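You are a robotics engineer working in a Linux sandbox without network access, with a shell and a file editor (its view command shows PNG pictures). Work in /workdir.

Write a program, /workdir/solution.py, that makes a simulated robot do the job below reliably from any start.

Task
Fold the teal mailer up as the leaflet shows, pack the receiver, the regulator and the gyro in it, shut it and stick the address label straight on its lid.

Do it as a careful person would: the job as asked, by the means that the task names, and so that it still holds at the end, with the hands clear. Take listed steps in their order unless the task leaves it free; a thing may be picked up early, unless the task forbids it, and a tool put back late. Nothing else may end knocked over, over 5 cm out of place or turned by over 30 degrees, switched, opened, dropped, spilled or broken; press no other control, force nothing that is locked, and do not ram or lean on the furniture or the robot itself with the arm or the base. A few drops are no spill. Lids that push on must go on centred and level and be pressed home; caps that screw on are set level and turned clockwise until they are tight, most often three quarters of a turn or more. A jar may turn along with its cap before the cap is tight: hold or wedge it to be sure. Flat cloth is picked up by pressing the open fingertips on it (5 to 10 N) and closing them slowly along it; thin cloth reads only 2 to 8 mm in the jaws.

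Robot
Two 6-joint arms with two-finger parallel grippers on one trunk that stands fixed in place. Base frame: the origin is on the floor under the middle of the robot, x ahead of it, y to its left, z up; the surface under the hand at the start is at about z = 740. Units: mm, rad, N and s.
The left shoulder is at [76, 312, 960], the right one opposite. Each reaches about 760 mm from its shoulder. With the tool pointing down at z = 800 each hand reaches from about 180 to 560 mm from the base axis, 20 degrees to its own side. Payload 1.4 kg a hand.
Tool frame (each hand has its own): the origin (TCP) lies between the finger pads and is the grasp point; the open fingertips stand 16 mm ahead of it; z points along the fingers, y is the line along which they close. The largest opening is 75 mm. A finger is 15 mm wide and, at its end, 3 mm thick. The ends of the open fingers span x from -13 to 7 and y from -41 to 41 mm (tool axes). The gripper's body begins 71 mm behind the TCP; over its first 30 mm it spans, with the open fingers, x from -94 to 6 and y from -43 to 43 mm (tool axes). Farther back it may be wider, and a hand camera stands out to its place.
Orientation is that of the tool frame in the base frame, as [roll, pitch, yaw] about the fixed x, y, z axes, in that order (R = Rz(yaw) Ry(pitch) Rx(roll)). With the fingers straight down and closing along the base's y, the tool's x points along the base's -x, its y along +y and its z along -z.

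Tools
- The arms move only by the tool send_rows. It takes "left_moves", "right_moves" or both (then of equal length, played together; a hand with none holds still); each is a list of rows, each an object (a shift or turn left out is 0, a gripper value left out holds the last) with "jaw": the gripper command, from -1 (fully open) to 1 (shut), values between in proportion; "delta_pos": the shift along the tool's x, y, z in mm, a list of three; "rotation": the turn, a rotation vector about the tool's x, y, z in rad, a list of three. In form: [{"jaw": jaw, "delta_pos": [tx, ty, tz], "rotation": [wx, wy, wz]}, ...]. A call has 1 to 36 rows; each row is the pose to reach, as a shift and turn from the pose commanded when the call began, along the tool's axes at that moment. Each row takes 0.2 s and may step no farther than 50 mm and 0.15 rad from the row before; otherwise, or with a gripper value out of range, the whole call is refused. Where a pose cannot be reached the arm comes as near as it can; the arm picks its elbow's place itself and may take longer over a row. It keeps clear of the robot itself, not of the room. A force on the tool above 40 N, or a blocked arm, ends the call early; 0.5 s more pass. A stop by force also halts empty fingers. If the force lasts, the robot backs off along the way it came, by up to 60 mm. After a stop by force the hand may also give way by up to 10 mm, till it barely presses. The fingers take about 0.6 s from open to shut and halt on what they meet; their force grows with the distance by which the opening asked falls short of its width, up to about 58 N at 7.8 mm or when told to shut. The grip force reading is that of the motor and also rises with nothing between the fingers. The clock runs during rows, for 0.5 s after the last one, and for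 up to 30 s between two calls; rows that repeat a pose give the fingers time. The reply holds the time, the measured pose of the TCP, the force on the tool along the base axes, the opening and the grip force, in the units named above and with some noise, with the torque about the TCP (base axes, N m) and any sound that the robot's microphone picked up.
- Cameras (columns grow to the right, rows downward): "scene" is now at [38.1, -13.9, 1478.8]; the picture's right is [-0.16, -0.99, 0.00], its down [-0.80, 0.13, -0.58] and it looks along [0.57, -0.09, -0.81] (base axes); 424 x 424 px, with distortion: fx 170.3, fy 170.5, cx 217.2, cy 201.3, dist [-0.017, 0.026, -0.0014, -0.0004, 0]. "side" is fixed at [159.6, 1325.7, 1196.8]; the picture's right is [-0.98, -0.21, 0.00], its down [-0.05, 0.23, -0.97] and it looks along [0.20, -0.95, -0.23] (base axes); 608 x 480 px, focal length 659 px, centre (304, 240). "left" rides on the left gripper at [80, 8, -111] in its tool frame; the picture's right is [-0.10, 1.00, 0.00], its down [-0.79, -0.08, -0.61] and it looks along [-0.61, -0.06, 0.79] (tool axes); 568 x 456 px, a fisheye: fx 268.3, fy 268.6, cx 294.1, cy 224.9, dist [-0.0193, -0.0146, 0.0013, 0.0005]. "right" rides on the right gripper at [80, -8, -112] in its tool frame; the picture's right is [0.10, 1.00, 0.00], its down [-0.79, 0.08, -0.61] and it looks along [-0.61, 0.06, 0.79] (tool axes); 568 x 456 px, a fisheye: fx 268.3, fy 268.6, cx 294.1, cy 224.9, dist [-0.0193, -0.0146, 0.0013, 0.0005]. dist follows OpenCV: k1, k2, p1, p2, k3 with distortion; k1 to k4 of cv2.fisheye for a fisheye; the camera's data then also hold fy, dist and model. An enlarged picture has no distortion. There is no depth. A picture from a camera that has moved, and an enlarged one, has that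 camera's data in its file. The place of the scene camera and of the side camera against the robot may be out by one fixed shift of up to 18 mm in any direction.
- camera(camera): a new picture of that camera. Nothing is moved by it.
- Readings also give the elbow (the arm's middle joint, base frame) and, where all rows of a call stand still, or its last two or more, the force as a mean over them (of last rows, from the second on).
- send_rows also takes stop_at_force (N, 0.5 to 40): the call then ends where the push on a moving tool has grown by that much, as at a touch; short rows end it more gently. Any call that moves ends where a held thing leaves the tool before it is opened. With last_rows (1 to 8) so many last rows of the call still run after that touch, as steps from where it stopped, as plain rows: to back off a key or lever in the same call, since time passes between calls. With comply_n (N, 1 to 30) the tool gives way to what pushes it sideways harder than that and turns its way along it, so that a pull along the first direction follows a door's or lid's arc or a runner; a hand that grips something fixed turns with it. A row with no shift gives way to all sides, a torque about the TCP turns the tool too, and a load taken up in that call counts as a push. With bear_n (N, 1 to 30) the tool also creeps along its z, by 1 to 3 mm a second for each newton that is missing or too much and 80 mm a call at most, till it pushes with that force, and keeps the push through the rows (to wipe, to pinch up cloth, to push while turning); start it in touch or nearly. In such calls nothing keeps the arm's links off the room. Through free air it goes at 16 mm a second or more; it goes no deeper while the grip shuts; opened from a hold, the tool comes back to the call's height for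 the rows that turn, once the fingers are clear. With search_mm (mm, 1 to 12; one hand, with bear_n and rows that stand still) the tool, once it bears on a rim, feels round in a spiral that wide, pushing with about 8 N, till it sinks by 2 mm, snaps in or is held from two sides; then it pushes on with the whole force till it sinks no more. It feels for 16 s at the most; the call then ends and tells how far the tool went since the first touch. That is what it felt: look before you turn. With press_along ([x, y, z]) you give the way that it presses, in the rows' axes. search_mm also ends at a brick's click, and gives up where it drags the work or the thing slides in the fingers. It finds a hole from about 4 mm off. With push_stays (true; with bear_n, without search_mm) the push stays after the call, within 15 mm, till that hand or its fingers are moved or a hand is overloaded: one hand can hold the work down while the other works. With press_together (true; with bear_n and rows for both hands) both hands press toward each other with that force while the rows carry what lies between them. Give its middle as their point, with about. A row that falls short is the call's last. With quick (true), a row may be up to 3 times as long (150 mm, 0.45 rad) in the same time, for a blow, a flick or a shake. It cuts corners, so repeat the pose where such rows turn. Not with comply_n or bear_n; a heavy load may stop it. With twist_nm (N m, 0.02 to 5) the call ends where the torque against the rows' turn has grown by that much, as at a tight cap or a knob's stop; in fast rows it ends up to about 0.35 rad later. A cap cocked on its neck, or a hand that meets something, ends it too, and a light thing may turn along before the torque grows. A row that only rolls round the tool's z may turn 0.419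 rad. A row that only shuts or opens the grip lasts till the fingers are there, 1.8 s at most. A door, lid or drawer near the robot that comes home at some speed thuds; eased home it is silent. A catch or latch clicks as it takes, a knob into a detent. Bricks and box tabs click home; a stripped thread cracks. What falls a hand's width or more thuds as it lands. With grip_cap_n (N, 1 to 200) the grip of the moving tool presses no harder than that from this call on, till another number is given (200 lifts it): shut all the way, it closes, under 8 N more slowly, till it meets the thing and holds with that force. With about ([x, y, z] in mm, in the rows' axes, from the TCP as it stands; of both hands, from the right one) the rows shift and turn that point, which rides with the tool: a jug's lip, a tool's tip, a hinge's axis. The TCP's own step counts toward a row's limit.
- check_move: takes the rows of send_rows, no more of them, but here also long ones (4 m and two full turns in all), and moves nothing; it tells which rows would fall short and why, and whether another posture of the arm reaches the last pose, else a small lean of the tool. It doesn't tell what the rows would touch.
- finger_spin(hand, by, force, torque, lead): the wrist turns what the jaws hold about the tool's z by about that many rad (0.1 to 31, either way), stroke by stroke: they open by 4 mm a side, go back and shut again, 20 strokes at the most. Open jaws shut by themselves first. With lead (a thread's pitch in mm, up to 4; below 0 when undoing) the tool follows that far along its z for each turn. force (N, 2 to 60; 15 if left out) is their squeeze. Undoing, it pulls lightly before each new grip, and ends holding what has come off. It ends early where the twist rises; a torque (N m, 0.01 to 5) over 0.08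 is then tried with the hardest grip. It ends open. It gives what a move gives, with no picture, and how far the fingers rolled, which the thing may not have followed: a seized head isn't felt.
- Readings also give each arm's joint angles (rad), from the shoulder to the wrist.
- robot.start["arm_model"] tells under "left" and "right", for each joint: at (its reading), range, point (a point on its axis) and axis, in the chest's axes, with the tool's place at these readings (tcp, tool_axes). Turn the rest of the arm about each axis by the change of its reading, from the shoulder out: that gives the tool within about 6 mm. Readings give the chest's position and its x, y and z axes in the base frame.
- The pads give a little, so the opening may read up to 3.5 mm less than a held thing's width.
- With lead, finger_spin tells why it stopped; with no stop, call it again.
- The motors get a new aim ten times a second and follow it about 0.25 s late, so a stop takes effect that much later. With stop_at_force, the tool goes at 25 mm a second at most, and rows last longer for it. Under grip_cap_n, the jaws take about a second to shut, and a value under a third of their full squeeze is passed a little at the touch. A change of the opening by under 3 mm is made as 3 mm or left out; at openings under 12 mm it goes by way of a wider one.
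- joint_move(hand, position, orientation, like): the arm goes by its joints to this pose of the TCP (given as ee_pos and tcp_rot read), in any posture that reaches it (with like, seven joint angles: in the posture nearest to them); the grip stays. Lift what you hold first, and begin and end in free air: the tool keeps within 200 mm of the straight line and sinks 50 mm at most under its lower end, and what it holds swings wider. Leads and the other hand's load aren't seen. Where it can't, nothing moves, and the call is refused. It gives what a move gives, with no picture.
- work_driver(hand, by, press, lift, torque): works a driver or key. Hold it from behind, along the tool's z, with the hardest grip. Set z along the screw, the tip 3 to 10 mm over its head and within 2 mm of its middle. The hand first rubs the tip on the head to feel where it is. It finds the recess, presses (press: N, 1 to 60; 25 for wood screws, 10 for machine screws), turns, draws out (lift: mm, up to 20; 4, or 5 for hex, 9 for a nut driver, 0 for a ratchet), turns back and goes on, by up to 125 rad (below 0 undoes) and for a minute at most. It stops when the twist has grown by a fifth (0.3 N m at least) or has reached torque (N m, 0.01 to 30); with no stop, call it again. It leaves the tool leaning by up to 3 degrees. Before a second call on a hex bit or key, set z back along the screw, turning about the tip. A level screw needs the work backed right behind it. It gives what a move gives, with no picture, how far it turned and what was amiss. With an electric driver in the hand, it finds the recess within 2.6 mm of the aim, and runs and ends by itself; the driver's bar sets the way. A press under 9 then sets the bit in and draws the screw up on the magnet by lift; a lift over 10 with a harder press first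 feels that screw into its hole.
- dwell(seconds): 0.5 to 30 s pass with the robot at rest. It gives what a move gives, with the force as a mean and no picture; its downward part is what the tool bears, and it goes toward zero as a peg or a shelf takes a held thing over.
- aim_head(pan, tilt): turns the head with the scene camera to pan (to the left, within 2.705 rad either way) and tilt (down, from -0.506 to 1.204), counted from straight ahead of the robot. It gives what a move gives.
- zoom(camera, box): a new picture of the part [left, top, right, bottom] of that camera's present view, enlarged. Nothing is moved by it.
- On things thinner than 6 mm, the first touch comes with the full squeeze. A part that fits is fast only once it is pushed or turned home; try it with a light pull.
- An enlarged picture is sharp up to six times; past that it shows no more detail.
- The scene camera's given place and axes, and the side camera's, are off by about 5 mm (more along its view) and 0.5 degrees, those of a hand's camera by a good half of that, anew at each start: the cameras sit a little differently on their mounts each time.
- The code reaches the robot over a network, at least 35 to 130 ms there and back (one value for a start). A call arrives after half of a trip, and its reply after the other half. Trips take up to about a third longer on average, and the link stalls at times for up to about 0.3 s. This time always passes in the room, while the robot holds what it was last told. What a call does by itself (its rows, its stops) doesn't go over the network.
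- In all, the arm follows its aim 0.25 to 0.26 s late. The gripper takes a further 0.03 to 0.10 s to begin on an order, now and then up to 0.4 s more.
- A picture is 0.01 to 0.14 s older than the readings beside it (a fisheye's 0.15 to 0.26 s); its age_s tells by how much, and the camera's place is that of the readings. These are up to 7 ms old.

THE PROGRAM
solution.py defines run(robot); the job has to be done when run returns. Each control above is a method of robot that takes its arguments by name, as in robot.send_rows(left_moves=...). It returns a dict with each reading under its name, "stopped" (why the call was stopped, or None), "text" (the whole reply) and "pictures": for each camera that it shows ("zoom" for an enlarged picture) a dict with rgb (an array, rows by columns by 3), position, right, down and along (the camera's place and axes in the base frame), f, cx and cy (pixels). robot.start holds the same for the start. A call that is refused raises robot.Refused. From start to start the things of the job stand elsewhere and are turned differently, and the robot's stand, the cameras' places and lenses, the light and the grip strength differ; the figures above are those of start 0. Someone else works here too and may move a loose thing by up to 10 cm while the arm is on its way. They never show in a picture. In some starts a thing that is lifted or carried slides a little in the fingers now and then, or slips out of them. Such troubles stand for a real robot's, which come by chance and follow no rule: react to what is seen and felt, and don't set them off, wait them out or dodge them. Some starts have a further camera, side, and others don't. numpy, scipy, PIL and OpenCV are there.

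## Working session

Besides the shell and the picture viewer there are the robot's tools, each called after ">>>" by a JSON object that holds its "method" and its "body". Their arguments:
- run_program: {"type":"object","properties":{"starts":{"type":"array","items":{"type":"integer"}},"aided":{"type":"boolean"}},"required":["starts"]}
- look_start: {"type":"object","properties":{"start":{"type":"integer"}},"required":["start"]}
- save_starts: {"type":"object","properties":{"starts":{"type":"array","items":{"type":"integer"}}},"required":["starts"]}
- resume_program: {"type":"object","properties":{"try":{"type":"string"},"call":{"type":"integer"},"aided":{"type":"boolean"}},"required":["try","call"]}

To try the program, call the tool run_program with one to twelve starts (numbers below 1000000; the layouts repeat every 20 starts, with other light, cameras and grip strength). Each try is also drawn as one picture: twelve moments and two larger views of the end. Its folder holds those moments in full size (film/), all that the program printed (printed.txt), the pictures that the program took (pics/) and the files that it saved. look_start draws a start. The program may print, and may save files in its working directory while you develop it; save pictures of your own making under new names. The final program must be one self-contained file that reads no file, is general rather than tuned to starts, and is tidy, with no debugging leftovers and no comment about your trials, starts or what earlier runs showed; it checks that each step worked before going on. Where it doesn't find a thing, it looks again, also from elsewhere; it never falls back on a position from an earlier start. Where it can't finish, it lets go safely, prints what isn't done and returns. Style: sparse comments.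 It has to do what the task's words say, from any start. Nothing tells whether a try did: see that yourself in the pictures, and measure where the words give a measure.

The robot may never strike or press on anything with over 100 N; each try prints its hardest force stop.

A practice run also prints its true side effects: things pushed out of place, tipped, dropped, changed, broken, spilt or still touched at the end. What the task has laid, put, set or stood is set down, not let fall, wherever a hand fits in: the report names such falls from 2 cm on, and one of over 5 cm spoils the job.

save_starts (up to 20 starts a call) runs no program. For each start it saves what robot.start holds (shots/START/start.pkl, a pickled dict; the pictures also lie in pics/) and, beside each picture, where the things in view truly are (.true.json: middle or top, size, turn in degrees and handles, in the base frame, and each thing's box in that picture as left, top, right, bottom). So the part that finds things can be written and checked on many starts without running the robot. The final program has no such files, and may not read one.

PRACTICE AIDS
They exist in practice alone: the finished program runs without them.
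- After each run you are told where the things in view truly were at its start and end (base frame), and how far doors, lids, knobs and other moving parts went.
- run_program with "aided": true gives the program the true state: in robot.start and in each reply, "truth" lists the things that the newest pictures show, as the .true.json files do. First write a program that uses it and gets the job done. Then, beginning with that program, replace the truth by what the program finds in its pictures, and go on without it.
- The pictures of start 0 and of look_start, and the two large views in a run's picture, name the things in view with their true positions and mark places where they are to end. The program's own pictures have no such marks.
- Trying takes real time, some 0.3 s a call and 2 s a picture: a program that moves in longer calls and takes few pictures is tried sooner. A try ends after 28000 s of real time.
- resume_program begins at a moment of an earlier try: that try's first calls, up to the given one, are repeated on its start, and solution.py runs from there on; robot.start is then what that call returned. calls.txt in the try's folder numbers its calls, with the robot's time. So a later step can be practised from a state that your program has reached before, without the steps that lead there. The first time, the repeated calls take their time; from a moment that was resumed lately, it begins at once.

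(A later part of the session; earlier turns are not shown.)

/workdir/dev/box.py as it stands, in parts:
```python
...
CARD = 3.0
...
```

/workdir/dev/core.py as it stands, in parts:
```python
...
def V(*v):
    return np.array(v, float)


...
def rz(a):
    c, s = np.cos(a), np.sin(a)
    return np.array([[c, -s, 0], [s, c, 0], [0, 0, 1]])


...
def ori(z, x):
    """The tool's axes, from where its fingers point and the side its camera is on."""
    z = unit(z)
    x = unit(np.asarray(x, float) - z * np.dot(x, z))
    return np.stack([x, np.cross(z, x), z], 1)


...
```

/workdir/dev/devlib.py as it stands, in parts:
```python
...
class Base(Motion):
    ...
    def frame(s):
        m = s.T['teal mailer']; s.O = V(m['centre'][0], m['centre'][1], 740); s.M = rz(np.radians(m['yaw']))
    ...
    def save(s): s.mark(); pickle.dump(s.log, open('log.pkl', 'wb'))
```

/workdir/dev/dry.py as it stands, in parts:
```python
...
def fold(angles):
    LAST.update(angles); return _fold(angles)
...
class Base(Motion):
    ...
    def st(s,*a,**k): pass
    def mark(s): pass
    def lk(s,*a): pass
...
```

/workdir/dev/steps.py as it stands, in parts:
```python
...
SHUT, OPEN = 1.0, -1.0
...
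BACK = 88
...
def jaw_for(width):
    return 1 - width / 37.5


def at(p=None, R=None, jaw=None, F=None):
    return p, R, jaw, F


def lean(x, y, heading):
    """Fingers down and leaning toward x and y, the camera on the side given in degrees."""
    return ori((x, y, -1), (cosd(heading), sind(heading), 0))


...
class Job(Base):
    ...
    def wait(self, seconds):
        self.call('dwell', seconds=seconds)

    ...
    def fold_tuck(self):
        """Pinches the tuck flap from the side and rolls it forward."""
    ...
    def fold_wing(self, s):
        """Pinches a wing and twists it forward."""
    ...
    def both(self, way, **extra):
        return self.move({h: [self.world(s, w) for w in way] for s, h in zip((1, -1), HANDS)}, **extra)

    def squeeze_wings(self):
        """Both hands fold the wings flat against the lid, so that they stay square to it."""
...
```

```bash
cd /workdir; cat dev/steps.py
```

```text
# ---------------------------------------------------------------- the job
# Steps are written for the right hand at work and the left one holding; s = -1 mirrors them.

SHUT, OPEN = 1.0, -1.0
UP = V(0, 0, 1)
FREE = (0, 0, 0)
BACK = 88


def finger_edges():
    back = np.arange(0, 72, 2.0)
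    slope, thick = np.interp(back, (0, 48, 59, 69), (-6, -48, -60, -94)), np.interp(back, (0, 28, 76), (3, 7, 25))
    return np.vstack([np.stack([x + 0 * back, y, -back], 1) for x in (slope, 6.5) for y in (thick, 0 * back)])


FINGER = finger_edges()


def jaw_for(width):
    return 1 - width / 37.5


def at(p=None, R=None, jaw=None, F=None):
    return p, R, jaw, F


def lean(x, y, heading):
    """Fingers down and leaning toward x and y, the camera on the side given in degrees."""
    return ori((x, y, -1), (cosd(heading), sind(heading), 0))


SQUARE = rz(-np.pi / 2)
PINCH = V(-58, -58.3, 35), lean(0.45, 0.05, 180)


def corner(R, way):
    """From the middle of the shut fingertips to their corner that lies farthest this way."""
    return R @ (np.tanh(8 * (R.T @ V(*way))) * V(6.5, 3, 0))


def blend(x, keys, values):
    return V(*[np.interp(x, keys, column) for column in np.transpose(values)])


def behind(panel, point, angles, R, force=0.0):
    """The shut fingers just touching a panel's outer face, their tips at this point of it."""
    Q, t = fold(angles)[panel]
    P = np.vstack([FINGER, FINGER * V(1, -1, 1)]) @ R.T @ Q + V(*point, 0)
    outline = np.array(PANELS[panel][3], np.float32)
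    depth = max(z for x, y, z in P if cv2.pointPolygonTest(outline, (x, y), True) > -1)
    return at(Q @ V(*point, -depth) + t, R, SHUT, force * Q[:, 2])


class Job(Base):
    def hands(self, s):
        return HANDS[::s]

    def world(self, s, point):
        p, R, jaw, F = (*point, None, None, None)[:4]
        M = self.M * V(s, 1, 1)
        return (None if p is None else self.O + M @ V(*p), None if R is None else M @ R * V(1, s, 1), jaw,
                None if F is None else M @ V(*F))

    def go(self, s, work=None, hold=None, speed=180.0, rate=0.65, **extra):
        paths = {h: [self.world(s, w) for w in (way if isinstance(way, list) else [way])]
                 for h, way in zip(self.hands(s), (work, hold)) if way is not None}
        return self.move(paths, speed, rate, **extra)

    def fly(self, s, work=None, hold=None):
        return self.travel({h: self.world(s, w)[:3] for h, w in zip(self.hands(s), (work, hold)) if w is not None})

    def wait(self, seconds):
        self.call('dwell', seconds=seconds)

    def press(self, s, p, R, jaw, force, via=(), work=None):
        """Brings the holding hand down on a point and has it press there."""
        p = V(*p) - corner(R, -UP)
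        self.go(s, work, [at(F=FREE), *via, at(p + UP * 28, R, jaw), at(p + UP * 11)])
        self.go(s, hold=[at(p - UP), at(F=-force * UP)], speed=16)

    def off(self, s, height):
        """The holding hand's place, lifted to this height."""
        return at(self.tip(s, 1) * V(1, 1, 0) + UP * height)

    def pry(self, s, panel, edge, R, width, push, lift, top):
        """Stands one finger pad against a flap's edge, pushes toward its crease and rises till it stays up."""
        out = V(*PANELS[panel][2], 0)
        lead = -width / 2 * R[:, 1] * np.sign(R[:, 1] @ out) + UP * 5 * abs(R[2, 0])
        start = V(*edge) + lead + 9 * out
        self.go(s, [at(start + UP * 45, R, jaw_for(width)), at(start + UP * 11)])
        self.settle(self.hands(s)[0])
        self.go(s, [at(start - UP), at(F=-2 * UP), at(V(*edge) + lead - UP, F=-1.5 * out - 2 * UP)], speed=13)
        brace = lambda f: at(F=0.5 * f * out - 18 * UP)
        ramp = np.linspace(2, push, 5)
        way = [at(F=-f * out - 3 * UP) for f in ramp]
        for a in np.linspace(0, top, 8)[1:]:
            along, across = out * cosd(a) + UP * sind(a), UP * cosd(a) - out * sind(a)
            way.append(at(folded(panel, edge, {panel: a}) + lead, F=lift * min(a / 14, 1) * across - push * along))
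        self.go(s, way, [brace(f) for f in ramp], speed=30)
        self.st(s, 'pried')  #D
        back = folded(panel, edge, {panel: top / 2}) + lead
        self.go(s, [at(back, F=FREE), at(back + 10 * out + 25 * UP)], brace(0), speed=80)
        self.st(s, 'free')  #D

    def pinch_wing(self):
        R, H = ori((-0.09, 0.12, -1), (0, -1, 0)), ori((0.45, 0.35, -1), (-0.45, -0.35, 0))
        self.fly(1, at((115, 183, 80), R, jaw_for(60)), at((-40, 160, 80), H, OPEN))
        self.press(1, (-40, 160, CARD), H, OPEN, 18)
        self.pry(1, 'wing+', (135.4, 183, 0), R, 60, 12, 4, 52)
        L = self.grip(0)[1]
        low = V(124, 184, 3) + 30 * L[:, 1] * np.sign(L[2, 1])
        self.go(1, [at(low + V(30, 0, 35), L), at(low + V(30, 0, 0))], speed=100)
        self.go(1, [at(low), self.grip(0), at(jaw=SHUT)], speed=50, grip_cap_n=20)
        self.st(1, 'pinch')  #D

    def grip(self, back, front=0, across=0, along=0):
        """The pose of the hand that pinches the wing, with the base tipped up about the front crease."""
        B, c, a = rx(np.radians(front)), V(0, -FRONT, 0), back + front
        Q, t = fold({'back': back, 'wing+': np.interp(a, (80, 110), (55, 30))})['wing+']
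        R = B @ Q @ rz(np.radians(min(a * 0.75 - 15, 54))) @ ori((-1, 0, 0), (0, -1, 0))
        return at(c + B @ (Q @ V(121, 184, CARD / 2) + t - c) + 10 * R[:, 2], R, F=rx(np.radians(a)) @ V(0, along, across))

    def lift_lid(self):
        self.press(1, (-55, 0, CARD), ori((0.5, 0.1, -1), (-1, 0, 0)), SHUT, 16, [self.off(1, 28)])
        self.go(1, [self.grip(a, 0, 3) for a in np.linspace(0, 86, 9)[1:]], speed=80)
        self.wait(4)
        self.st(1, 'top')  #D
        self.go(1, [self.grip(a) for a in (74, 62, 50)], speed=90)
        self.go(1, hold=[at(F=FREE), self.off(1, 30)])
        self.st(1, 'rest')  #D

    def carry(self, O, M):
        O0, M0, spin, ways = self.O, self.M, turn_of(self.M.T @ M), {h: [] for h in HANDS}
        held = self.tip(1, 1), self.M.T @ self.aim('left')[1]
        for t in np.linspace(0, 1, 5)[1:]:
            self.O, self.M = O0 + (O - O0) * t, M0 @ turn(spin * t)
            ways['right'].append(self.world(1, self.grip(50)))
            ways['left'].append(self.world(1, held))
        self.move(ways, speed=70)
        self.st(1, 'carried')  #D

    def break_front(self):
        self.press(1, (40, -76, CARD), ori((0.45, 0.35, -1), (-1, 0, 0)), SHUT, 17)
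        self.go(1, [self.grip(52, f, 0.5, 2.5) for f in range(10, 61, 10)], speed=80)
        self.wait(4)
        self.st(1, 'top')  #D
        self.go(1, [self.grip(58, 46, 0.7), self.grip(56, 35), at(jaw=OPEN), at()], speed=80)
        self.go(1, [at(self.tip(1) - 55 * self.grip(56, 35)[1][:, 2]), at(jaw=SHUT)], grip_cap_n=200)
        self.go(1, hold=[at(F=FREE), at((40, -74, 20))], speed=15)
        self.go(1, at((170, -40, 150), ori((-1, 0.35, -1), (1, -1, 0))), [at((30, -75, 60)), at((-110, -40, 90))])
        self.st(1, 'free')  #D

    def felt(self, s, k=0):
        """Where a hand's fingertips are, in the mailer's frame."""
        return V(s, 1, 1) * (self.M.T @ (self.pose(self.hands(s)[k])[0] - self.O))

    def crease_front(self, rest):
        R = lean(-0.9, 0.08, -4)

        def push(a, force=0, gap=0):
            edge = folded('front', (34, -119.3, 0), {'front': a})
            face = folded('front', (34, -np.interp(a, (90, 135), (96, 104)), 0), {'front': a})
            tip = edge - UP * min(20, edge[2] - 8) if a < 85 else face
            way = V(-0.1, sind(max(a, 90)), min(cosd(a), 0.2 * cosd(a)))
            return at(tip + V(0, 37.5 - gap, 4), R, OPEN, force * way)
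        start = push(rest, 0, 11)[0]
        self.press(1, (-55, 30, CARD), lean(0.55, 0, 180), jaw_for(30), 20, work=[at(start + UP * 60, R, OPEN), at(start + UP * 25)])
        self.go(1, at(start), speed=40)
        angles = np.linspace(rest, 138, 11)
        force = np.interp(angles, (rest, 50, 80, 95, 120, 138), (1, 3, 4.2, 5.5, 6.5, 9))
        self.go(1, [push(*af) for af in zip(angles, force)], [at(F=(0, -0.3 * f, -20)) for f in force], speed=40)
        self.wait(3)
        self.st(1, 'over')  #D
        self.go(1, [push(120, 4), push(100, 1), push(84), push(68), at(push(68)[0] + V(30, 0, 60))], at(F=(0, 0, -20)), speed=90)
        self.st(1, 'free')  #D

    def on_lid(self, a, force=0, y=238, clear=0, drag=0):
        """The shut fingers behind the back wall or the lid, with the wall at this angle."""
        R = ori(blend(a, (50, 90, 122), [(-1, 0.45, -0.6), (-1, 0.1, -0.8), (-0.8, -0.2, -1)]), (0, -1, 0))
        panel = 'tuck' if y > TUCK else 'lid' if y > LID else 'back'
        p, R, jaw, F = behind(panel, (np.interp(y, (106, 238), (36, 56)), y), {'back': a}, R, force)
        return at(p + V(clear, 0, 0), R, jaw, F - drag * force * V(0, cosd(a), sind(a)))

    def crease_back(self, rest):
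        push = self.on_lid
        self.press(1, (-203, 0, CARD), lean(0.55, 0, 180), OPEN, 18, [self.off(1, 28), at((-203, 0, 40))], work=[at((160, -20, 150)), push(75, clear=100)])
        self.go(1, [push(rest - 9, clear=60), push(rest - 9)], speed=120)
        self.go(1, [push(a, np.interp(a, (rest, rest * 1.8), (0, 2.6))) for a in np.linspace(rest, 134, 10)], speed=110)
        self.st(1, 'tuck')  #D
        self.go(1, [push(133, 170 / (y - FRONT), y, drag=0.5) for y in (215, 185, 160, 135, 113)], speed=70)
        self.st(1, 'wall')  #D

        def bear(force):
            p = self.felt(1)
            a = np.degrees(np.arctan2(p[2] - CARD / 2, p[1] - FRONT))
            return a, at(p + V(0, -sind(a), cosd(a)) * 2, F=push(a, force, 113, drag=0.3)[3])
        for force in (8, 11, 13, 15, 17, 19, 20):
            self.go(1, bear(force)[1])
            self.st(1, (force, bear(0)[0].round()))  #D
            if bear(0)[0] > 148:
                break
        self.go(1, bear(9)[1])
        self.wait(3)
        self.st(1, 'over')  #D
        self.go(1, [push(135, 2, 113), push(122, 0, 160)] + [push(a) for a in (116, 104, 92, 79)] + [push(79, clear=100)], speed=140)
        self.st(1, 'free')  #D

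    def hold_front(self, s, via=(), work=None):
        """The holding hand pinches the front wall, keeps it upright and bears on it."""
        p, R = PINCH
        self.go(s, work, [*via, at(p + V(0, -8, 55), R, OPEN)])
        self.go(s, hold=at(p + V(0, -8, 0)), speed=90)
        self.go(s, hold=[at(p, jaw=jaw_for(20)), at(jaw=SHUT), at(), at(), at(F=-15 * UP)], speed=15)
        self.st(s, 'holds', True)  #D

    def stand_back(self, s):
        push = self.on_lid
        self.go(s, [at((190, 40, 170)), push(60, clear=100), push(60)])
        self.go(s, [push(75, 0.5), push(92, 1.5)], speed=110)
        self.st(s, 'stood')  #D
        self.go(s, [push(78), push(78, clear=100), at((200, 0, 170))])
        self.st(s, 'free')  #D

    def flatten_wing(self):
        """Pushes the pinched wing back out of the side wall's way."""
        R = lean(-0.15, 0.8, -60)

        def push(w, force=0):
            Q, t = fold({'back': 88, 'lid': np.interp(w, (-20, 10), (-12, 0)), 'wing+': w})['wing+']
            return at(Q @ V(125, 186, CARD) + t - corner(R, -Q[:, 2]), R, SHUT, -force * Q[:, 2])
        self.go(1, [at(push(35)[0] + V(25, -45, 0), R, SHUT), at(push(35)[0] + V(0, -18, 0))])
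        self.go(1, [push(w, 1.3) for w in (25, 10, -5, -20, -35)], speed=70)
        self.wait(2)
        self.st(1, 'back')  #D
        self.go(1, [push(-10), at(push(0)[0] + V(15, -50, 0))], speed=120)
        self.st(1, 'free')  #D

    def fold_ear(self, s, wall):
        keys = {'back': [(-1.15, -0.17, -86), (-1.25, -0.2, -82), (-1.7, -0.2, -87), (-2, 0.4, -100), (-1.7, 1.1, -120), (-1.25, 1.35, -146)],
                'front': [(-0.6, 0.3, 16), (-0.65, 0.4, 16), (-0.9, 0.45, 11), (-1, 0.35, 9), (-1, 0.25, 9), (-1, 0.1, 10)]}[wall]

        def push(e, force=0):
            R = lean(*blend(e, range(0, 151, 30), keys))
            return behind(wall + ' ear+', blend(e, (30, 100), [(132, 80), (127, 85)]) * (1, 1 if wall == 'back' else -1), {wall: np.interp(e, (80, 150), (87, 77 if wall == 'back' else 87)), wall + ' ear+': e}, R, force)
        start = push(-42)
        self.go(s, [at(start[0] + (V(50, 0, 55) if wall == 'back' else V(10, 0, 70)), start[1], SHUT), start])
        self.go(s, [push(e, np.interp(e, (0, 150), (1.5, 2.6))) for e in range(-26, 157, 13)], speed=70)
        self.wait(4)
        self.st(s, wall)  #D
        self.go(s, [push(e) for e in (130, 105, 80, 65)] + [at(push(65)[0] + V(45, -10, 55))], speed=100)
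        self.st(s, 'free')  #D

    def see(self, s, tag, P=(110, 0, 60), half=130):  #D
        self.st(s, tag); self.lk('scene', V(s, 1, 1) * P, half); self.st(s, '', only=True)  #D

    def raise_side(self, s):
        self.pry(s, 'inner+', (222, 0, 0), lean(-0.14, 0.25, -90), 40, 10, 3, 70)
        R = lean(-0.45, 0.55, -90)
        edge = lambda x, z, F: at((x + 2, -4, z + 2), R, SHUT, F)
        self.go(s, [edge(245, 55, FREE), edge(241, 8, FREE)])
        way = [edge(SIDE + r * cosd(a), r * sind(a), 1.6 * V(-sind(a), 0, cosd(a))) for a, r in zip((15, 30, 45, 60, 74, 86, 97), (110, 110, 106, 100, 94, 88, 84))]
        self.go(s, [edge(232, 3, FREE), edge(208, 3, FREE)], speed=40)
        self.st(s, 'under')  #D
        self.go(s, [edge(203, 16, FREE)] + way[:3], speed=60)
        self.st(s, 'half')  #D
        self.go(s, way[3:], speed=60)
        self.st(s, 'raised')  #D

    def roll_side(self, s):
        def bend(a, r, width=66):
            R = lean(np.interp(a, (45, 120), (-0.45, -0.05)), 0.58, -90)
            top = min(a - 32, 88)
            Q, t = fold({'outer+': 90, 'top+': top, 'inner+': a - top})['inner+']
            tip = Q @ V(INNER + r, -12, 0) + t - corner(R, Q[:, 2]) * V(0, 1, 1) - 1.5 * Q[:, 2] * V(1, 0, 0)
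            force = np.interp(r, (15, 25, 40), (8, 5.6, 3.8)) * blend(a, (45, 90, 135), [(-0.8, 0, -0.6), (-0.2, 0, -1), (0.2, 0, -1)])
            return at(tip + R[:, 1] * np.sign(R[0, 1]) * width / 2, R, jaw_for(width), force)
        p, R = bend(40, 15, 0)[:2]
        self.go(s, [at(p + V(14, 0, 14), R, F=FREE), at(bend(40, 15)[0] + V(8, 0, 10), jaw=jaw_for(66))], speed=80)
        way = [bend(a, r) for a, r in ((48, 15), (62, 15), (76, 16), (90, 18), (105, 22), (120, 27), (135, 33), (148, 40))]
        self.go(s, way, [at(F=(-0.6 * w[3][0], 0, -15)) for w in way], speed=22)
        self.st(s, 'rolled')  #D
        if self.felt(s)[2] > 45: return  #D
        for attempt in range(2):
            if self.seat(s):
                return
            self.go(s, [at((90, -35, 90), lean(-0.05, 0.58, -90), jaw_for(50))])

    def seat(self, s):
        """Squeezes the rolled wall shut, drags its tabs into the slots and presses them home."""
        self.go(s, at((90, -10, 20), lean(-0.05, 0.58, -90), F=FREE), at(F=-15 * UP), speed=40)
        self.go(s, at(jaw=jaw_for(35)))
        for squeeze in range(5):
            self.go(s, [at(jaw=jaw_for(24))] * 2 + [at(jaw=SHUT)] * 3)
            self.st(s, 'shut')  #D
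            if self.width(self.hands(s)[0]) < 12.5:
                break
        if self.clicks < 2:
            self.go(s, at(jaw=SHUT), grip_cap_n=9)
            self.go(s, [at(F=-14 * UP), at((90, -10, 13))] + [at()] * 3, speed=12)
            self.st(s, 'slid')  #D
        self.go(s, [at(F=FREE), at(jaw=jaw_for(35)), at(), at(), at((90, -40, 90))], grip_cap_n=200)
        self.go(s, [at((86, -15, 90), lean(-0.1, 0.45, -60), SHUT), at((86, -8, 78))])
        self.st(s, 'let go')  #D
        self.go(s, [at((86, -6, 66)), at(F=-22 * UP), at()], speed=15)
        self.st(s, 'pressed')  #D
        self.go(s, [at(F=FREE), at((92, -20, 95))])
        return self.clicks >= 2

    def shift(self, s, x, y):
        """The holding hand slides the mailer along the table and sets it square."""
        self.go(s, hold=at(F=FREE))
        self.O, self.M = V(x, y, TABLE), SQUARE
        self.go(s, hold=[at(*PINCH), at(), at(F=-15 * UP)], speed=70)
        self.st(s, 'shifted', True)  #D

    def let_go(self, s):
        self.go(s, hold=[at(F=FREE), at(jaw=jaw_for(30)), at(), at(self.tip(s, 1) + V(-20, 0, 60))], speed=100)

    def close_side(self, s):
        self.fold_ear(s, 'back')
        if s < 0:
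            self.stand_back(s)
        self.fold_ear(s, 'front')
        if s > 0:
            self.flatten_wing()
        self.mark()  #D
        self.clicks = 0
        self.raise_side(s)
        self.roll_side(s)

    def fold_tuck(self):
        """Pinches the tuck flap from the side and rolls it forward."""
        def grip(t, out=0, jaw=None):
            Q, c = fold({'back': BACK, 'lid': -t / 16, 'tuck': t})['tuck']
            R = Q @ rz(np.radians(30)) @ ori((-1, 0, 0), (0, -1, 0))
            return at(Q @ V(58, TUCK + 27, CARD / 2) + c - out * R[:, 2], R, jaw)
        self.go(1, [at((180, 30, 210), lean(-1.5, 0.1, -10)), grip(0, 60, OPEN)])
        self.go(1, [grip(0), at(jaw=SHUT), at(), at()], speed=90, grip_cap_n=20)
        self.st(1, 'pinch')  #D
        self.go(1, [grip(t) for t in range(14, 85, 14)])
        self.wait(2)
        self.st(1, 'over')  #D
        self.go(1, [grip(62), grip(44), at(jaw=jaw_for(30)), at(), grip(44, 70)], grip_cap_n=200)
        self.st(1, 'free')  #D

    def fold_wing(self, s):
        """Pinches a wing and twists it forward."""
        def grip(w, out=0, jaw=None):
            Q, c = fold({'back': BACK, 'wing+': w})['wing+']
            R = Q @ rz(np.radians(np.interp(w, (0, 120), (40, 32)))) @ ori((-1, 0, 0), (0, -1, 0))
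            return at(Q @ V(114, 178, CARD / 2) + c - out * R[:, 2], R, jaw)
        self.go(s, [at((200, 20, 170), lean(-1.2, 0.2, -15)), grip(0, 60, OPEN)])
        self.go(s, [grip(0), at(jaw=SHUT), at(), at()], speed=90, grip_cap_n=20)
        self.st(s, 'pinch')  #D
        self.go(s, [grip(w) for w in range(15, 121, 15)])
        self.wait(2)
        self.st(s, 'over')  #D
        self.go(s, [grip(95), grip(70), at(jaw=jaw_for(30)), at(), grip(70, 60), at((170, -10, 165), lean(-1.2, 0.3, -15))], grip_cap_n=200)
        self.st(s, 'free')  #D

    def both(self, way, **extra):
        return self.move({h: [self.world(s, w) for w in way] for s, h in zip((1, -1), HANDS)}, **extra)

    def squeeze_wings(self):
        """Both hands fold the wings flat against the lid, so that they stay square to it."""
        R = lean(-2.25, 0, 0)
        fork = lambda x, near, far, F=FREE: at((x, (near + far) / 2, 120), R, jaw_for(far - near), F)
        self.both([at((150, 45, 150), R, OPEN), fork(120, 22, 80)])
        self.both([fork(98, 22, 80, (-1.5, 0, 0)), fork(85, 22, 78, (-3, 0, 0)), fork(70, 24, 68, (-3, 0, 0)), fork(56, 30, 63, (-1.5, 0, 0))], speed=35)
        self.st(1, 'swept', True)  #D
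        self.both([fork(50, 38, 61), at((48, 55, 120), jaw=SHUT), at(), at()], speed=35, grip_cap_n=8)
        self.wait(3)
        self.st(1, 'over', True)  #D
        self.both([fork(50, 30, 66), fork(70, 15, 72), fork(100, 15, 75), at((170, 30, 160))], speed=80, grip_cap_n=200)
        self.st(1, 'free')  #D

    def shut_lid(self):
        """One finger on the tuck flap and one on the lid bring both in."""
        def cradle(l, t, tilt, force, gap=0):
            F = fold({'back': BACK, 'lid': l, 'tuck': t})
            near = F['tuck'][0] @ V(30, TUCK + 35, 0) + F['tuck'][1]
            R, n = rx(np.radians(tilt)) @ lean(np.interp(l, (20, 67), (-1.0, -0.5)), 0, 0), F['lid'][0][:, 2]
            span = R[:, 1] * np.sign(R[1, 1])
            width = min(gap + (F['lid'][0] @ V(0, TUCK, 0) + F['lid'][1] - near) @ n / (span @ n), 75)
            return at(near + span * width / 2, R, jaw_for(width), V(*force))
        start = cradle(0, 30, 0, FREE, 40)
        self.go(1, [at(start[0] + V(90, 0, 40), start[1], OPEN), at(start[0] + V(0, 0, 25)), start])
        self.go(1, [cradle(0, t, 0, (0, 0.5, -f), 15) for t, f in ((45, 1), (60, 2.5), (80, 3.5), (95, 4))], speed=40)
        self.st(1, 'tuck')  #D
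        self.mark()  #D
        for l in (8, 20, 35, 50, 60, 67):
            self.go(1, cradle(l, 108, l * 0.25, blend(l, (8, 35, 67), [(0, 0, -4), (0, -0.3, -3), (0, 0.3, -2.5)])), speed=40)
            self.st(1, l)  #D
        self.mark()  #D
        self.go(1, [at((20, -40, 92), lean(-0.4, 0.1, 0), OPEN, -2 * UP), at((20, -62, 64))], speed=30)
        self.st(1, 'down')  #D
        for f in (6, 12):
            self.go(1, at(F=-f * UP))
            self.st(1, f)  #D
        self.wait(3)
        self.go(1, [at(F=FREE), at((20, -62, 130))], speed=40)
        self.st(1, 'free')  #D
```

```bash
cd /workdir; python3 - <<'E'
import re
s=open('dev/steps.py').read()
a=s.index("    def fold_wing(self, s):"); b=s.index("    def both(self, way")
s=s[:a]+'''    def twist_wings(self):
        """Each hand pinches a wing and twists it forward."""
        def grip(w, out=0, jaw=None):
            Q, c = fold({'back': BACK, 'wing+': w})['wing+']
            R = Q @ rz(np.radians(40)) @ ori((-1, 0, 0), (0, -1, 0))
            return at(Q @ V(114, 178, CARD / 2) + c - out * R[:, 2], R, jaw)
        self.both([at((200, 20, 170), lean(-1.2, 0.2, -15)), grip(0, 60, OPEN)])
        self.both([grip(0), at(jaw=SHUT), at(), at()], speed=90, grip_cap_n=20)
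        self.st(1, 'pinch', True)  #D
        self.both([grip(w) for w in range(17, 103, 17)])
        self.wait(2)
        self.st(1, 'over', True)  #D
        self.both([grip(80), grip(58), at(jaw=jaw_for(30)), at(), grip(58, 60)], grip_cap_n=200)
        self.st(1, 'free')  #D

'''+s[b:]
open('dev/steps.py','w').write(s)
E
cat dev/dry.py dev/d2.py; cat > dev/e.py <<'E'
def run(robot):
    b = Job(robot)
    def look(P, half):
        b.lk('scene', P, half); b.st(1, 'look'); b.frame(); b.mark()
    b.twist_wings(); look((0,0,100), 150)
    b.squeeze_wings(); look((0,0,100), 150)
    b.fold_tuck(); look((0,0,100), 150)
    b.save()
E
./mk dev/e.py 63 155
```

```text
"""dry run: steps against a fake robot; prints the tightest clearances of each call"""
import sys; sys.path.insert(0,'/workdir/dev')
exec(open('/workdir/dev/geo.py').read())
LAST={}
_fold=fold
def fold(angles):
    LAST.update(angles); return _fold(angles)
class W(tuple): pass
_S={}
def cloud(A):
    k=tuple(sorted((n,round(float(v))) for n,v in A.items()))
    if k not in _S:
        if 'flat' not in _S: _S['flat']=sheet({},5)
        F=_fold(A); P={n:v@F[n][0].T+F[n][1] for n,v in _S['flat'].items()}
        Q=np.vstack(list(P.values()))
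        if 'tip' in A: c=V(0,-FRONT,0); Q=np.vstack([v if n.startswith('front') else (v-c)@rx(np.radians(A['tip'])).T+c for n,v in P.items()])
        _S[k]=(cKDTree(Q),np.concatenate([[n]*len(v) for n,v in P.items()]))
    return _S[k]
class Base(Motion):
    verbose=True; feeder=250
    def __init__(s,L):
        s.arm={h:Arm(h) for h in HANDS}; s.O,s.M=frame(*L); s.A={}; s.w={h:75 for h in HANDS}; s.time=0; s.rows=[]; s.draw=[]; s.wa={}; s.clicks=2
        for h,a in s.arm.items():
            a.q=a.goal=a.drive=a.ik(V(315,-250*a.sign,957),ori((0,0,-1),(-1,0,0)))[0]; a.sent=a.read=a.fk(a.q)
    def pose(s,h): return s.aim(h)
    def tip(s, sd, k=0): return V(sd,1,1)*(s.M.T@(s.aim(HANDS[::sd][k])[0]-s.O))
    def st(s,*a,**k): pass
    def mark(s): pass
    def lk(s,*a): pass
    def width(s,h): return s.w[h]
    def call(s,name,**k): s.time+=k.get('seconds',0)+.2
    def move(s,paths,*a,**k):
        n=max(len(w) for w in paths.values()); s.ways=None
        for i in range(n):
            s.wa=s.was[i] if getattr(s,'was',None) and i<len(s.was) else s.wa
            Motion.move(s,{h:[w[min(i,len(w)-1)]] for h,w in paths.items()},*a,**k)
        s.was=None; s.time+=.7; s.report(); return True
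    def travel(s,*a,**k): Motion.travel(s,*a,**k); s.time+=.7; s.report(); return True
    def play(s,steps,**k):
        n=len(next(iter(steps.values()))); s.time+=.2*n
        for i in range(n):
            D={}
            for h,seq in steps.items():
                a=s.arm[h]; q,jaw,F=seq[i]; a.q=a.goal=q; a.push=F
                if jaw is not None: s.w[h]=(1-jaw)*37.5
            if i==n-1 or i%3==2: s.look_over(list(steps),i==n-1)
        return True
    def look_over(s,hs,end):
        T,names=cloud({**s.A,**s.wa}); H={}; R=s.rows
        for h,a in s.arm.items():
            P=parts(a,a.q,s.w[h]); H[h]={n:(v-s.O)@s.M for n,v in P.items()}
            if h in hs:
                m=np.minimum(a.q-a.LOW,a.HIGH-a.q); R.append((h[0]+' m',np.degrees(m.min()),f'j{m.argmin()+1}')); R.append((h[0]+' elbow',np.degrees(a.q[2]-a.LOW[2]),''))
                d=a.q+a.give(a.q,a.push)
                R.append((h[0]+' plank',min(plank(np.vstack(list(x.values()))) for x in (P,parts(a,d,s.w[h]))),''))
                Q=np.vstack(list(H[h].values())); R.append((h[0]+' feeder',np.linalg.norm(np.maximum(np.abs(Q-[s.feeder+60,0,0])-[60,150,75],0),axis=1).min(),''))
            for n,v in H[h].items():
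                if not end and s.wa: continue
                d,i=T.query(v,distance_upper_bound=14)
                for nm in set(names[i[d<14]]):
                    if n!='finger' or FINGERS: R.append((f'{h[0]} {n}:{nm}',d[d<14][names[i[d<14]]==nm].min()-1.5,''))
                R.append((f'{h[0]} {n}:table',v[:,2].min()+(15 if n=='finger' else 0),'') ) if n!='finger' or (h in hs and a.push[2]>-1) else None
        Ql=np.vstack(list(H['left'].values()))[::2]; R.append(('gap',cKDTree(Ql).query(np.vstack(list(H['right'].values()))[::2],distance_upper_bound=60)[0].min(),'')); s.H=H
    def report(s):
        f=sys._getframe(2)
        while f.f_code.co_name in ('go','fly','press'): f=f.f_back
        B={}
        for k,v,t in s.rows:
            if k not in B or v<B[k][0]: B[k]=(v,t)
        lim=lambda k: 18 if k.endswith(' m') else 40 if 'elbow' in k else 30 if 'plank' in k else 20 if k=='gap' or 'table' in k or 'feeder' in k else 2 if 'finger' in k else 9
        o=' '.join(f'{k}={v:.0f}{t}' for k,(v,t) in B.items() if v<lim(k))
        if o and s.verbose: print(f'  {f.f_code.co_name}:{f.f_lineno}',o)
        s.rows=[]
    def pic(s,tag=''):
        ims=[]; T,_=cloud({**s.A,**s.wa})
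        for A in (V([1,0,0],[0,-1,0],[0,0,1]),V([1,0,0],[0,0,-1],[0,-1,0]),V([0,1,0],[0,0,-1],[1,0,0])):
            im=np.full((330,420,3),255,np.uint8); L=[(T.data,(150,150,0))]+[(v,{'finger':(0,0,200),'cam':(0,160,0)}.get(n,(60,60,60) if k=='right' else (160,100,100))) for k in s.H for n,v in s.H[k].items() if n!='fore']
            Q=np.vstack([v@A.T for v,c in L]); C=np.vstack([np.tile(c,(len(v),1)) for v,c in L]); o=Q[:,2].argsort(); u=(Q[o,:2]*.85+[210,165 if A[2,2] else 310]).astype(int); ok=(u>=0).all(1)&(u<[420,330]).all(1)
            im[u[ok,1],u[ok,0]]=C[o][ok]; cv2.putText(im,tag,(3,12),0,.4,(0,0,0)); ims.append(im)
        s.draw.append(np.hstack(ims))
FINGERS='-f' in sys.argv
exec(compile(open('/workdir/dev/steps.py').read(),'steps.py','exec'))
_at=at
def at(*a,**k):
    w=W(_at(*a,**k)); w.A=dict(LAST); return w
_go=Job.go
def go(s,sd,work=None,hold=None,**k):
    ws=work if isinstance(work,list) else [work]; s.was=[]; cur=s.wa
    for w in ws:
        A=getattr(w,'A',None)
        if A: cur={(n.replace('+','-') if sd<0 else n):v for n,v in A.items()}
        s.was.append(cur)
    LAST.clear(); return _go(s,sd,work,hold,**k)
Job.go=go
_grip=Job.grip
def grip(s,back,front=0,*a):
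    w=_grip(s,back,front,*a); w.A['tip']=front; LAST['tip']=front; return w
Job.grip=grip
def done(b,**A): b.A.update({k.replace('_',' ').replace('P','+').replace('N','-'):v for k,v in A.items()}); b.wa={}; LAST.clear(); print('t',round(b.time),A)
from dry import *
b=Job(LAY[18]); G=frame(float(sys.argv[1]),float(sys.argv[2]),-90); b.feeder=310; b.verbose=False
b.O,b.M=G; done(b,front=88,back=88,back_earN=90,front_earN=90,outerN=90,topN=90,innerN=90,back_earP=90,front_earP=90,outerP=90,topP=90,innerP=90)
b.fly(1,at((220,-40,150),lean(-.5,0,0),SHUT),at((-220,-40,150),lean(.5,0,180),SHUT)); b.verbose=True
b.fold_wing(1); done(b,wingP=68); b.fold_wing(-1); done(b,wingN=68); b.squeeze_wings(); done(b,wingP=92,wingN=92)
b.fold_tuck(); done(b,tuck=42); b.shut_lid()
```

```bash
cd /workdir/dev; sed -i 's/b.fold_wing(1); done(b,wingP=68); b.fold_wing(-1); done(b,wingN=68);/b.twist_wings(); done(b,wingP=56,wingN=56);/' d2.py; sed -i "s/('go','fly','press')/('go','fly','press','both')/" dry.py; python3 d2.py 400 20
```

```text
t 0 {'front': 88, 'back': 88, 'back_earN': 90, 'front_earN': 90, 'outerN': 90, 'topN': 90, 'innerN': 90, 'back_earP': 90, 'front_earP': 90, 'outerP': 90, 'topP': 90, 'innerP': 90}
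  twist_wings:355 gap=1
t 18 {'wingP': 56, 'wingN': 56}
  squeeze_wings:368 r feeder=19
  squeeze_wings:371 r body:wing+=4 l body:wing-=4
  squeeze_wings:374 r body:wing+=6 l m=14j6 l body:wing-=6
t 32 {'wingP': 92, 'wingN': 92}
  fold_tuck:340 r m=11j4
t 44 {'tuck': 42}
  shut_lid:387 r m=17j4
```

```bash
cd /workdir/dev; sed -i 's/range(17, 103, 17)/range(16, 97, 16)/; s/grip(80), grip(58), at(jaw=jaw_for(30)), at(), grip(58, 60)/grip(75), grip(54), at(jaw=jaw_for(30)), at(), grip(54, 60)/' steps.py; python3 d2.py 400 20 | head -3; cd ..; ./mk dev/e.py 63 155
```

```text
t 0 {'front': 88, 'back': 88, 'back_earN': 90, 'front_earN': 90, 'outerN': 90, 'topN': 90, 'innerN': 90, 'back_earP': 90, 'front_earP': 90, 'outerP': 90, 'topP': 90, 'innerP': 90}
  twist_wings:355 gap=5
t 18 {'wingP': 56, 'wingN': 56}
```

>>> {"method": "resume_program", "body": {"try": "063_start18", "call": 155, "aided": true}}

```text
start 18: the program ran to its end; ended at 421 s after 18 calls; force stops 0; side effects: none; picture: runs/064_start18/film.png
truly, at the start (base frame, mm): teal mailer middle [311.0, -14.0, 741.0], turned -72.0 degrees; receiver middle [422.0, 374.0, 752.0], turned -10.0 degrees; teal mailer inside top [315.0, -13.0, 743.0], turned -72.0 degrees; regulator middle [412.0, 300.0, 753.0], turned -3.0 degrees; gyro middle [432.0, 449.0, 752.0], turned -1.0 degrees; address label middle [358.0, -368.0, 815.0], turned -70.0 degrees; teal mailer front wall middle [227.0, -40.0, 741.0], turned to 0.0 degrees (shut 90.0, open 0.0); sunscreen middle [265.0, 585.0, 781.0], turned -100.0 degrees; teal mailer right front ear middle [263.0, -150.0, 741.0], turned to -0.0 degrees (shut 90.0, open 0.0); teal mailer right outer wall middle [349.0, -133.0, 741.0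], turned to -0.0 degrees (shut 90.0, open 0.0); teal mailer right wall top middle [359.0, -166.0, 741.0], turned to 0.0 degrees (shut 90.0, open 0.0); teal mailer back wall middle [395.0, 13.0, 741.0], turned to -0.0 degrees (shut 90.0, open 0.0); teal mailer left front ear middle [194.0, 69.0, 741.0], turned to -0.0 degrees (shut 90.0, open 0.0); teal mailer right back ear middle [428.0, -97.0, 741.0], turned to 0.0 degrees (shut 90.0, open 0.0); teal mailer left outer wall middle [273.0, 105.0, 741.0], turned to -0.0 degrees (shut 90.0, open 0.0); teal mailer right inner wall middle [370.0, -199.0, 741.0], turned to 0.0 degrees (shut 90.0, open 0.0)
truly, at the end (base frame, mm): teal mailer middle [390.0, 14.0, 741.0], turned -110.0 degrees; receiver middle [422.0, 374.0, 752.0], turned -10.0 degrees; teal mailer inside top [394.0, 13.0, 743.0], turned -110.0 degrees; regulator middle [412.0, 300.0, 753.0], turned -3.0 degrees; gyro middle [432.0, 449.0, 752.0], turned -1.0 degrees; address label middle [358.0, -368.0, 815.0], turned -70.0 degrees; teal mailer right lid wing middle [391.0, -89.0, 859.0], turned to 50.1 degrees (shut 90.0, open 0.0); teal mailer left lid wing middle [466.0, 96.0, 859.0], turned to 26.3 degrees (shut 90.0, open 0.0); teal mailer tuck flap middle [424.0, 1.0, 938.0], turned to 30.7 degrees (shut 90.0, open 0.0); teal mailer left wall top middle [421.0, 99.0, 804.0], turned to 92.8 degrees (shut 90.0, open 0.0); teal mailer left front ear middle [391.0, 109.0, 772.0], turned to 89.5 degrees (shut 90.0, open 0.0); teal mailer left outer wall middle [422.0, 102.0, 773.0], turned to 89.6 degrees (shut 90.0, open 0.0); teal mailer right wall top middle [360.0, -71.0, 805.0], turned to 80.8 degrees (shut 90.0, open 0.0); teal mailer left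 inner wall middle [420.0, 95.0, 773.0], turned to 86.5 degrees (shut 90.0, open 0.0); teal mailer lid middle [440.0, -4.0, 859.0], turned to 0.9 degrees (shut 90.0, open 0.0); teal mailer right outer wall middle [358.0, -74.0, 773.0], turned to 89.6 degrees (shut 90.0, open 0.0)
truly, parts that move: teal mailer front wall turns from 90 (shut) to 0 (open) degrees: 0 at the start, 0 to 89.3 on the way, 89.3 at the end; teal mailer right front ear turns from 90 (shut) to 0 (open) degrees: -0 at the start, -0 to 89.5 on the way, 89.5 at the end; teal mailer right outer wall turns from 90 (shut) to 0 (open) degrees: -0 at the start, -0 to 89.6 on the way, 89.6 at the end; teal mailer right wall top turns from 90 (shut) to 0 (open) degrees: 0 at the start, 0 to 80.8 on the way, 80.8 at the end; teal mailer back wall turns from 90 (shut) to 0 (open) degrees: -0 at the start, -0 to 89.9 on the way, 89.9 at the end; teal mailer left front ear turns from 90 (shut) to 0 (open) degrees: -0 at the start, -0 to 89.5 on the way, 89.5 at the end; teal mailer right back ear turns from 90 (shut) to 0 (open) degrees: 0 at the start, 0 to 89.5 on the way, 89.5 at the end; teal mailer left outer wall turns from 90 (shut) to 0 (open) degrees: -0 at the start, -0 to 89.6 on the way, 89.6 at the end
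[157] pinch  r 114,59,120 d 0,1,3 F 0,-1,2 w2 l -113,59,121 d -1,2,2 F 0,0,1 w2 box 0,-2,2 0 t1 Rt=81 Lt=93 Rbe=90 Ro=90 Lo=90 Ri=99 Li=86
[158]  ! left hand out of reach, approached as far as the arm can: row 18 (row 18: the arm would meet the other arm; short by 4.0 mm and 0.087 rad)
[159] over  r 81,29,122 d 0,0,0 F 1,0,0 w2 l -81,29,123 d 0,0,0 F -2,-1,-1 w2 box 3,1,4 1 t1 Lw=89 Rw=94 Rt=81 Lt=93 Ri=99 Ro=90 Li=86 Lo=90 Rbe=90
[160] free  r 129,-1,167 d 0,0,-4 F 0,0,-1 w30 box 1,2,1 0 Rw=51 Lw=48 Rt=81 Lt=93 Ro=90 Ri=99 Lo=90 Li=86 Rbe=90
[161] look  r 129,-1,167 d 0,0,-4 F 0,0,-1 w30 box 1,2,1 0 Rw=51 Lw=48 Rt=81 Lt=93 Ro=90 Ri=99 Lo=90 Li=86 Rbe=90
MARK 161
[163] swept  r 62,44,120 d -6,2,0 F 0,1,1 w33 l -59,35,112 d 3,11,8 F 0,1,0 w33 box -19,-20,2 -11 Lw=50 Rw=51 Lt=93 Li=86 Lo=90 Rt=81 B=90 Rbe=90
[165] over  r 59,56,115 d -11,-1,5 F 1,0,0 l -53,44,109 d 5,11,11 F -2,-2,1 w4 box 6,-24,5 -5 t3 Lw=10 Rw=51 Lt=93 Li=86 Lo=90 Rt=81 T=6 Rbe=90 B=90
[166] free  r 177,28,162 d -7,2,-2 F 0,1,-1 w61 box 3,-40,1 -15 Lw=26 Rw=51 Lt=93 Lo=90 Rt=81 Li=86 Rbe=90 Ro=90
[167] look  r 177,28,162 d -7,2,-2 F 0,1,-1 w61 box 3,-40,1 -15 Lw=26 Rw=51 Lt=93 Lo=90 Rt=81 Li=86 Rbe=90 Ro=90
MARK 167
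[169] pinch  r 66,64,192 d -8,-1,8 F 1,1,0 w3 box -2,4,3 -2 t2 Rw=51 Lw=26 Lt=93 Rt=81 Lo=90 Li=86 Rbe=90 Ri=98
[171] over  r 63,47,177 d -5,-1,2 F 0,0,3 w3 box -4,44,4 1 t2 Rw=50 T=60 L=14 Rt=81 Lw=26 Ri=98 Ro=90 Lt=93 Rfe=90 Rbe=90
[172] free  r 123,28,221 d -5,1,0 F -1,1,0 w30 box -4,29,1 -6 Rw=50 Lw=26 T=31 Lt=93 Lo=90 Rt=81 Li=86 Ro=90 Ri=98
[173] look  r 123,28,221 d -5,1,0 F -1,1,0 w30 box -4,29,1 -6 Rw=50 Lw=26 T=31 Lt=93 Lo=90 Rt=81 Li=86 Ro=90 Ri=98
MARK 173
MARK 173
```

```bash
cd /workdir; ./mont 64 3 520 all; ls runs/064_start18/film | head -20; cat mont
```

```text
(1560, 1040) 4
00_365s.png
01_365s.png
02_385s.png
03_385s.png
04_385s.png
05_385s.png
06_406s.png
07_406s.png
08_406s.png
09_406s.png
10_421s.png
11_421s.png
#!/usr/bin/env python3
import sys,glob
from PIL import Image, ImageDraw
# mont run cols size n1 n2 ...   (numbers of pics, or all)
run=sorted(glob.glob(f'/workdir/runs/{int(sys.argv[1]):03d}_*'))[0] if sys.argv[1].isdigit() else sys.argv[1]
cols=int(sys.argv[2]); W=int(sys.argv[3]); fs=[]
for a in sys.argv[4:] or ['all']:
    if a=='all': fs+=[f for f in sorted(glob.glob(run+'/pics/*.png')) if '/000_' not in f]
    elif '-' in a and a.replace('-','').isdigit():
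        lo,hi=map(int,a.split('-'))
        for n in range(lo,hi+1): fs+=sorted(glob.glob(run+f'/pics/{n:03d}_*.png'))
    elif a.isdigit(): fs+=sorted(glob.glob(run+f'/pics/{int(a):03d}_*.png'))
    else: fs+=sorted(glob.glob(run+'/'+a))
ims=[Image.open(f).convert('RGB') for f in fs]
ims=[m.resize((W,int(m.size[1]*W/m.size[0])),Image.LANCZOS) for m in ims]
H=max(m.size[1] for m in ims); rows=(len(ims)+cols-1)//cols
o=Image.new('RGB',(W*min(cols,len(ims)),H*rows))
for i,(m,f) in enumerate(zip(ims,fs)):
    ImageDraw.Draw(m).text((3,3),f.split('/')[-1][:-4],fill=(255,0,0)); o.paste(m,((i%cols)*W,(i//cols)*H))
o.save('/workdir/pics/a.png'); print(o.size,len(ims))
```

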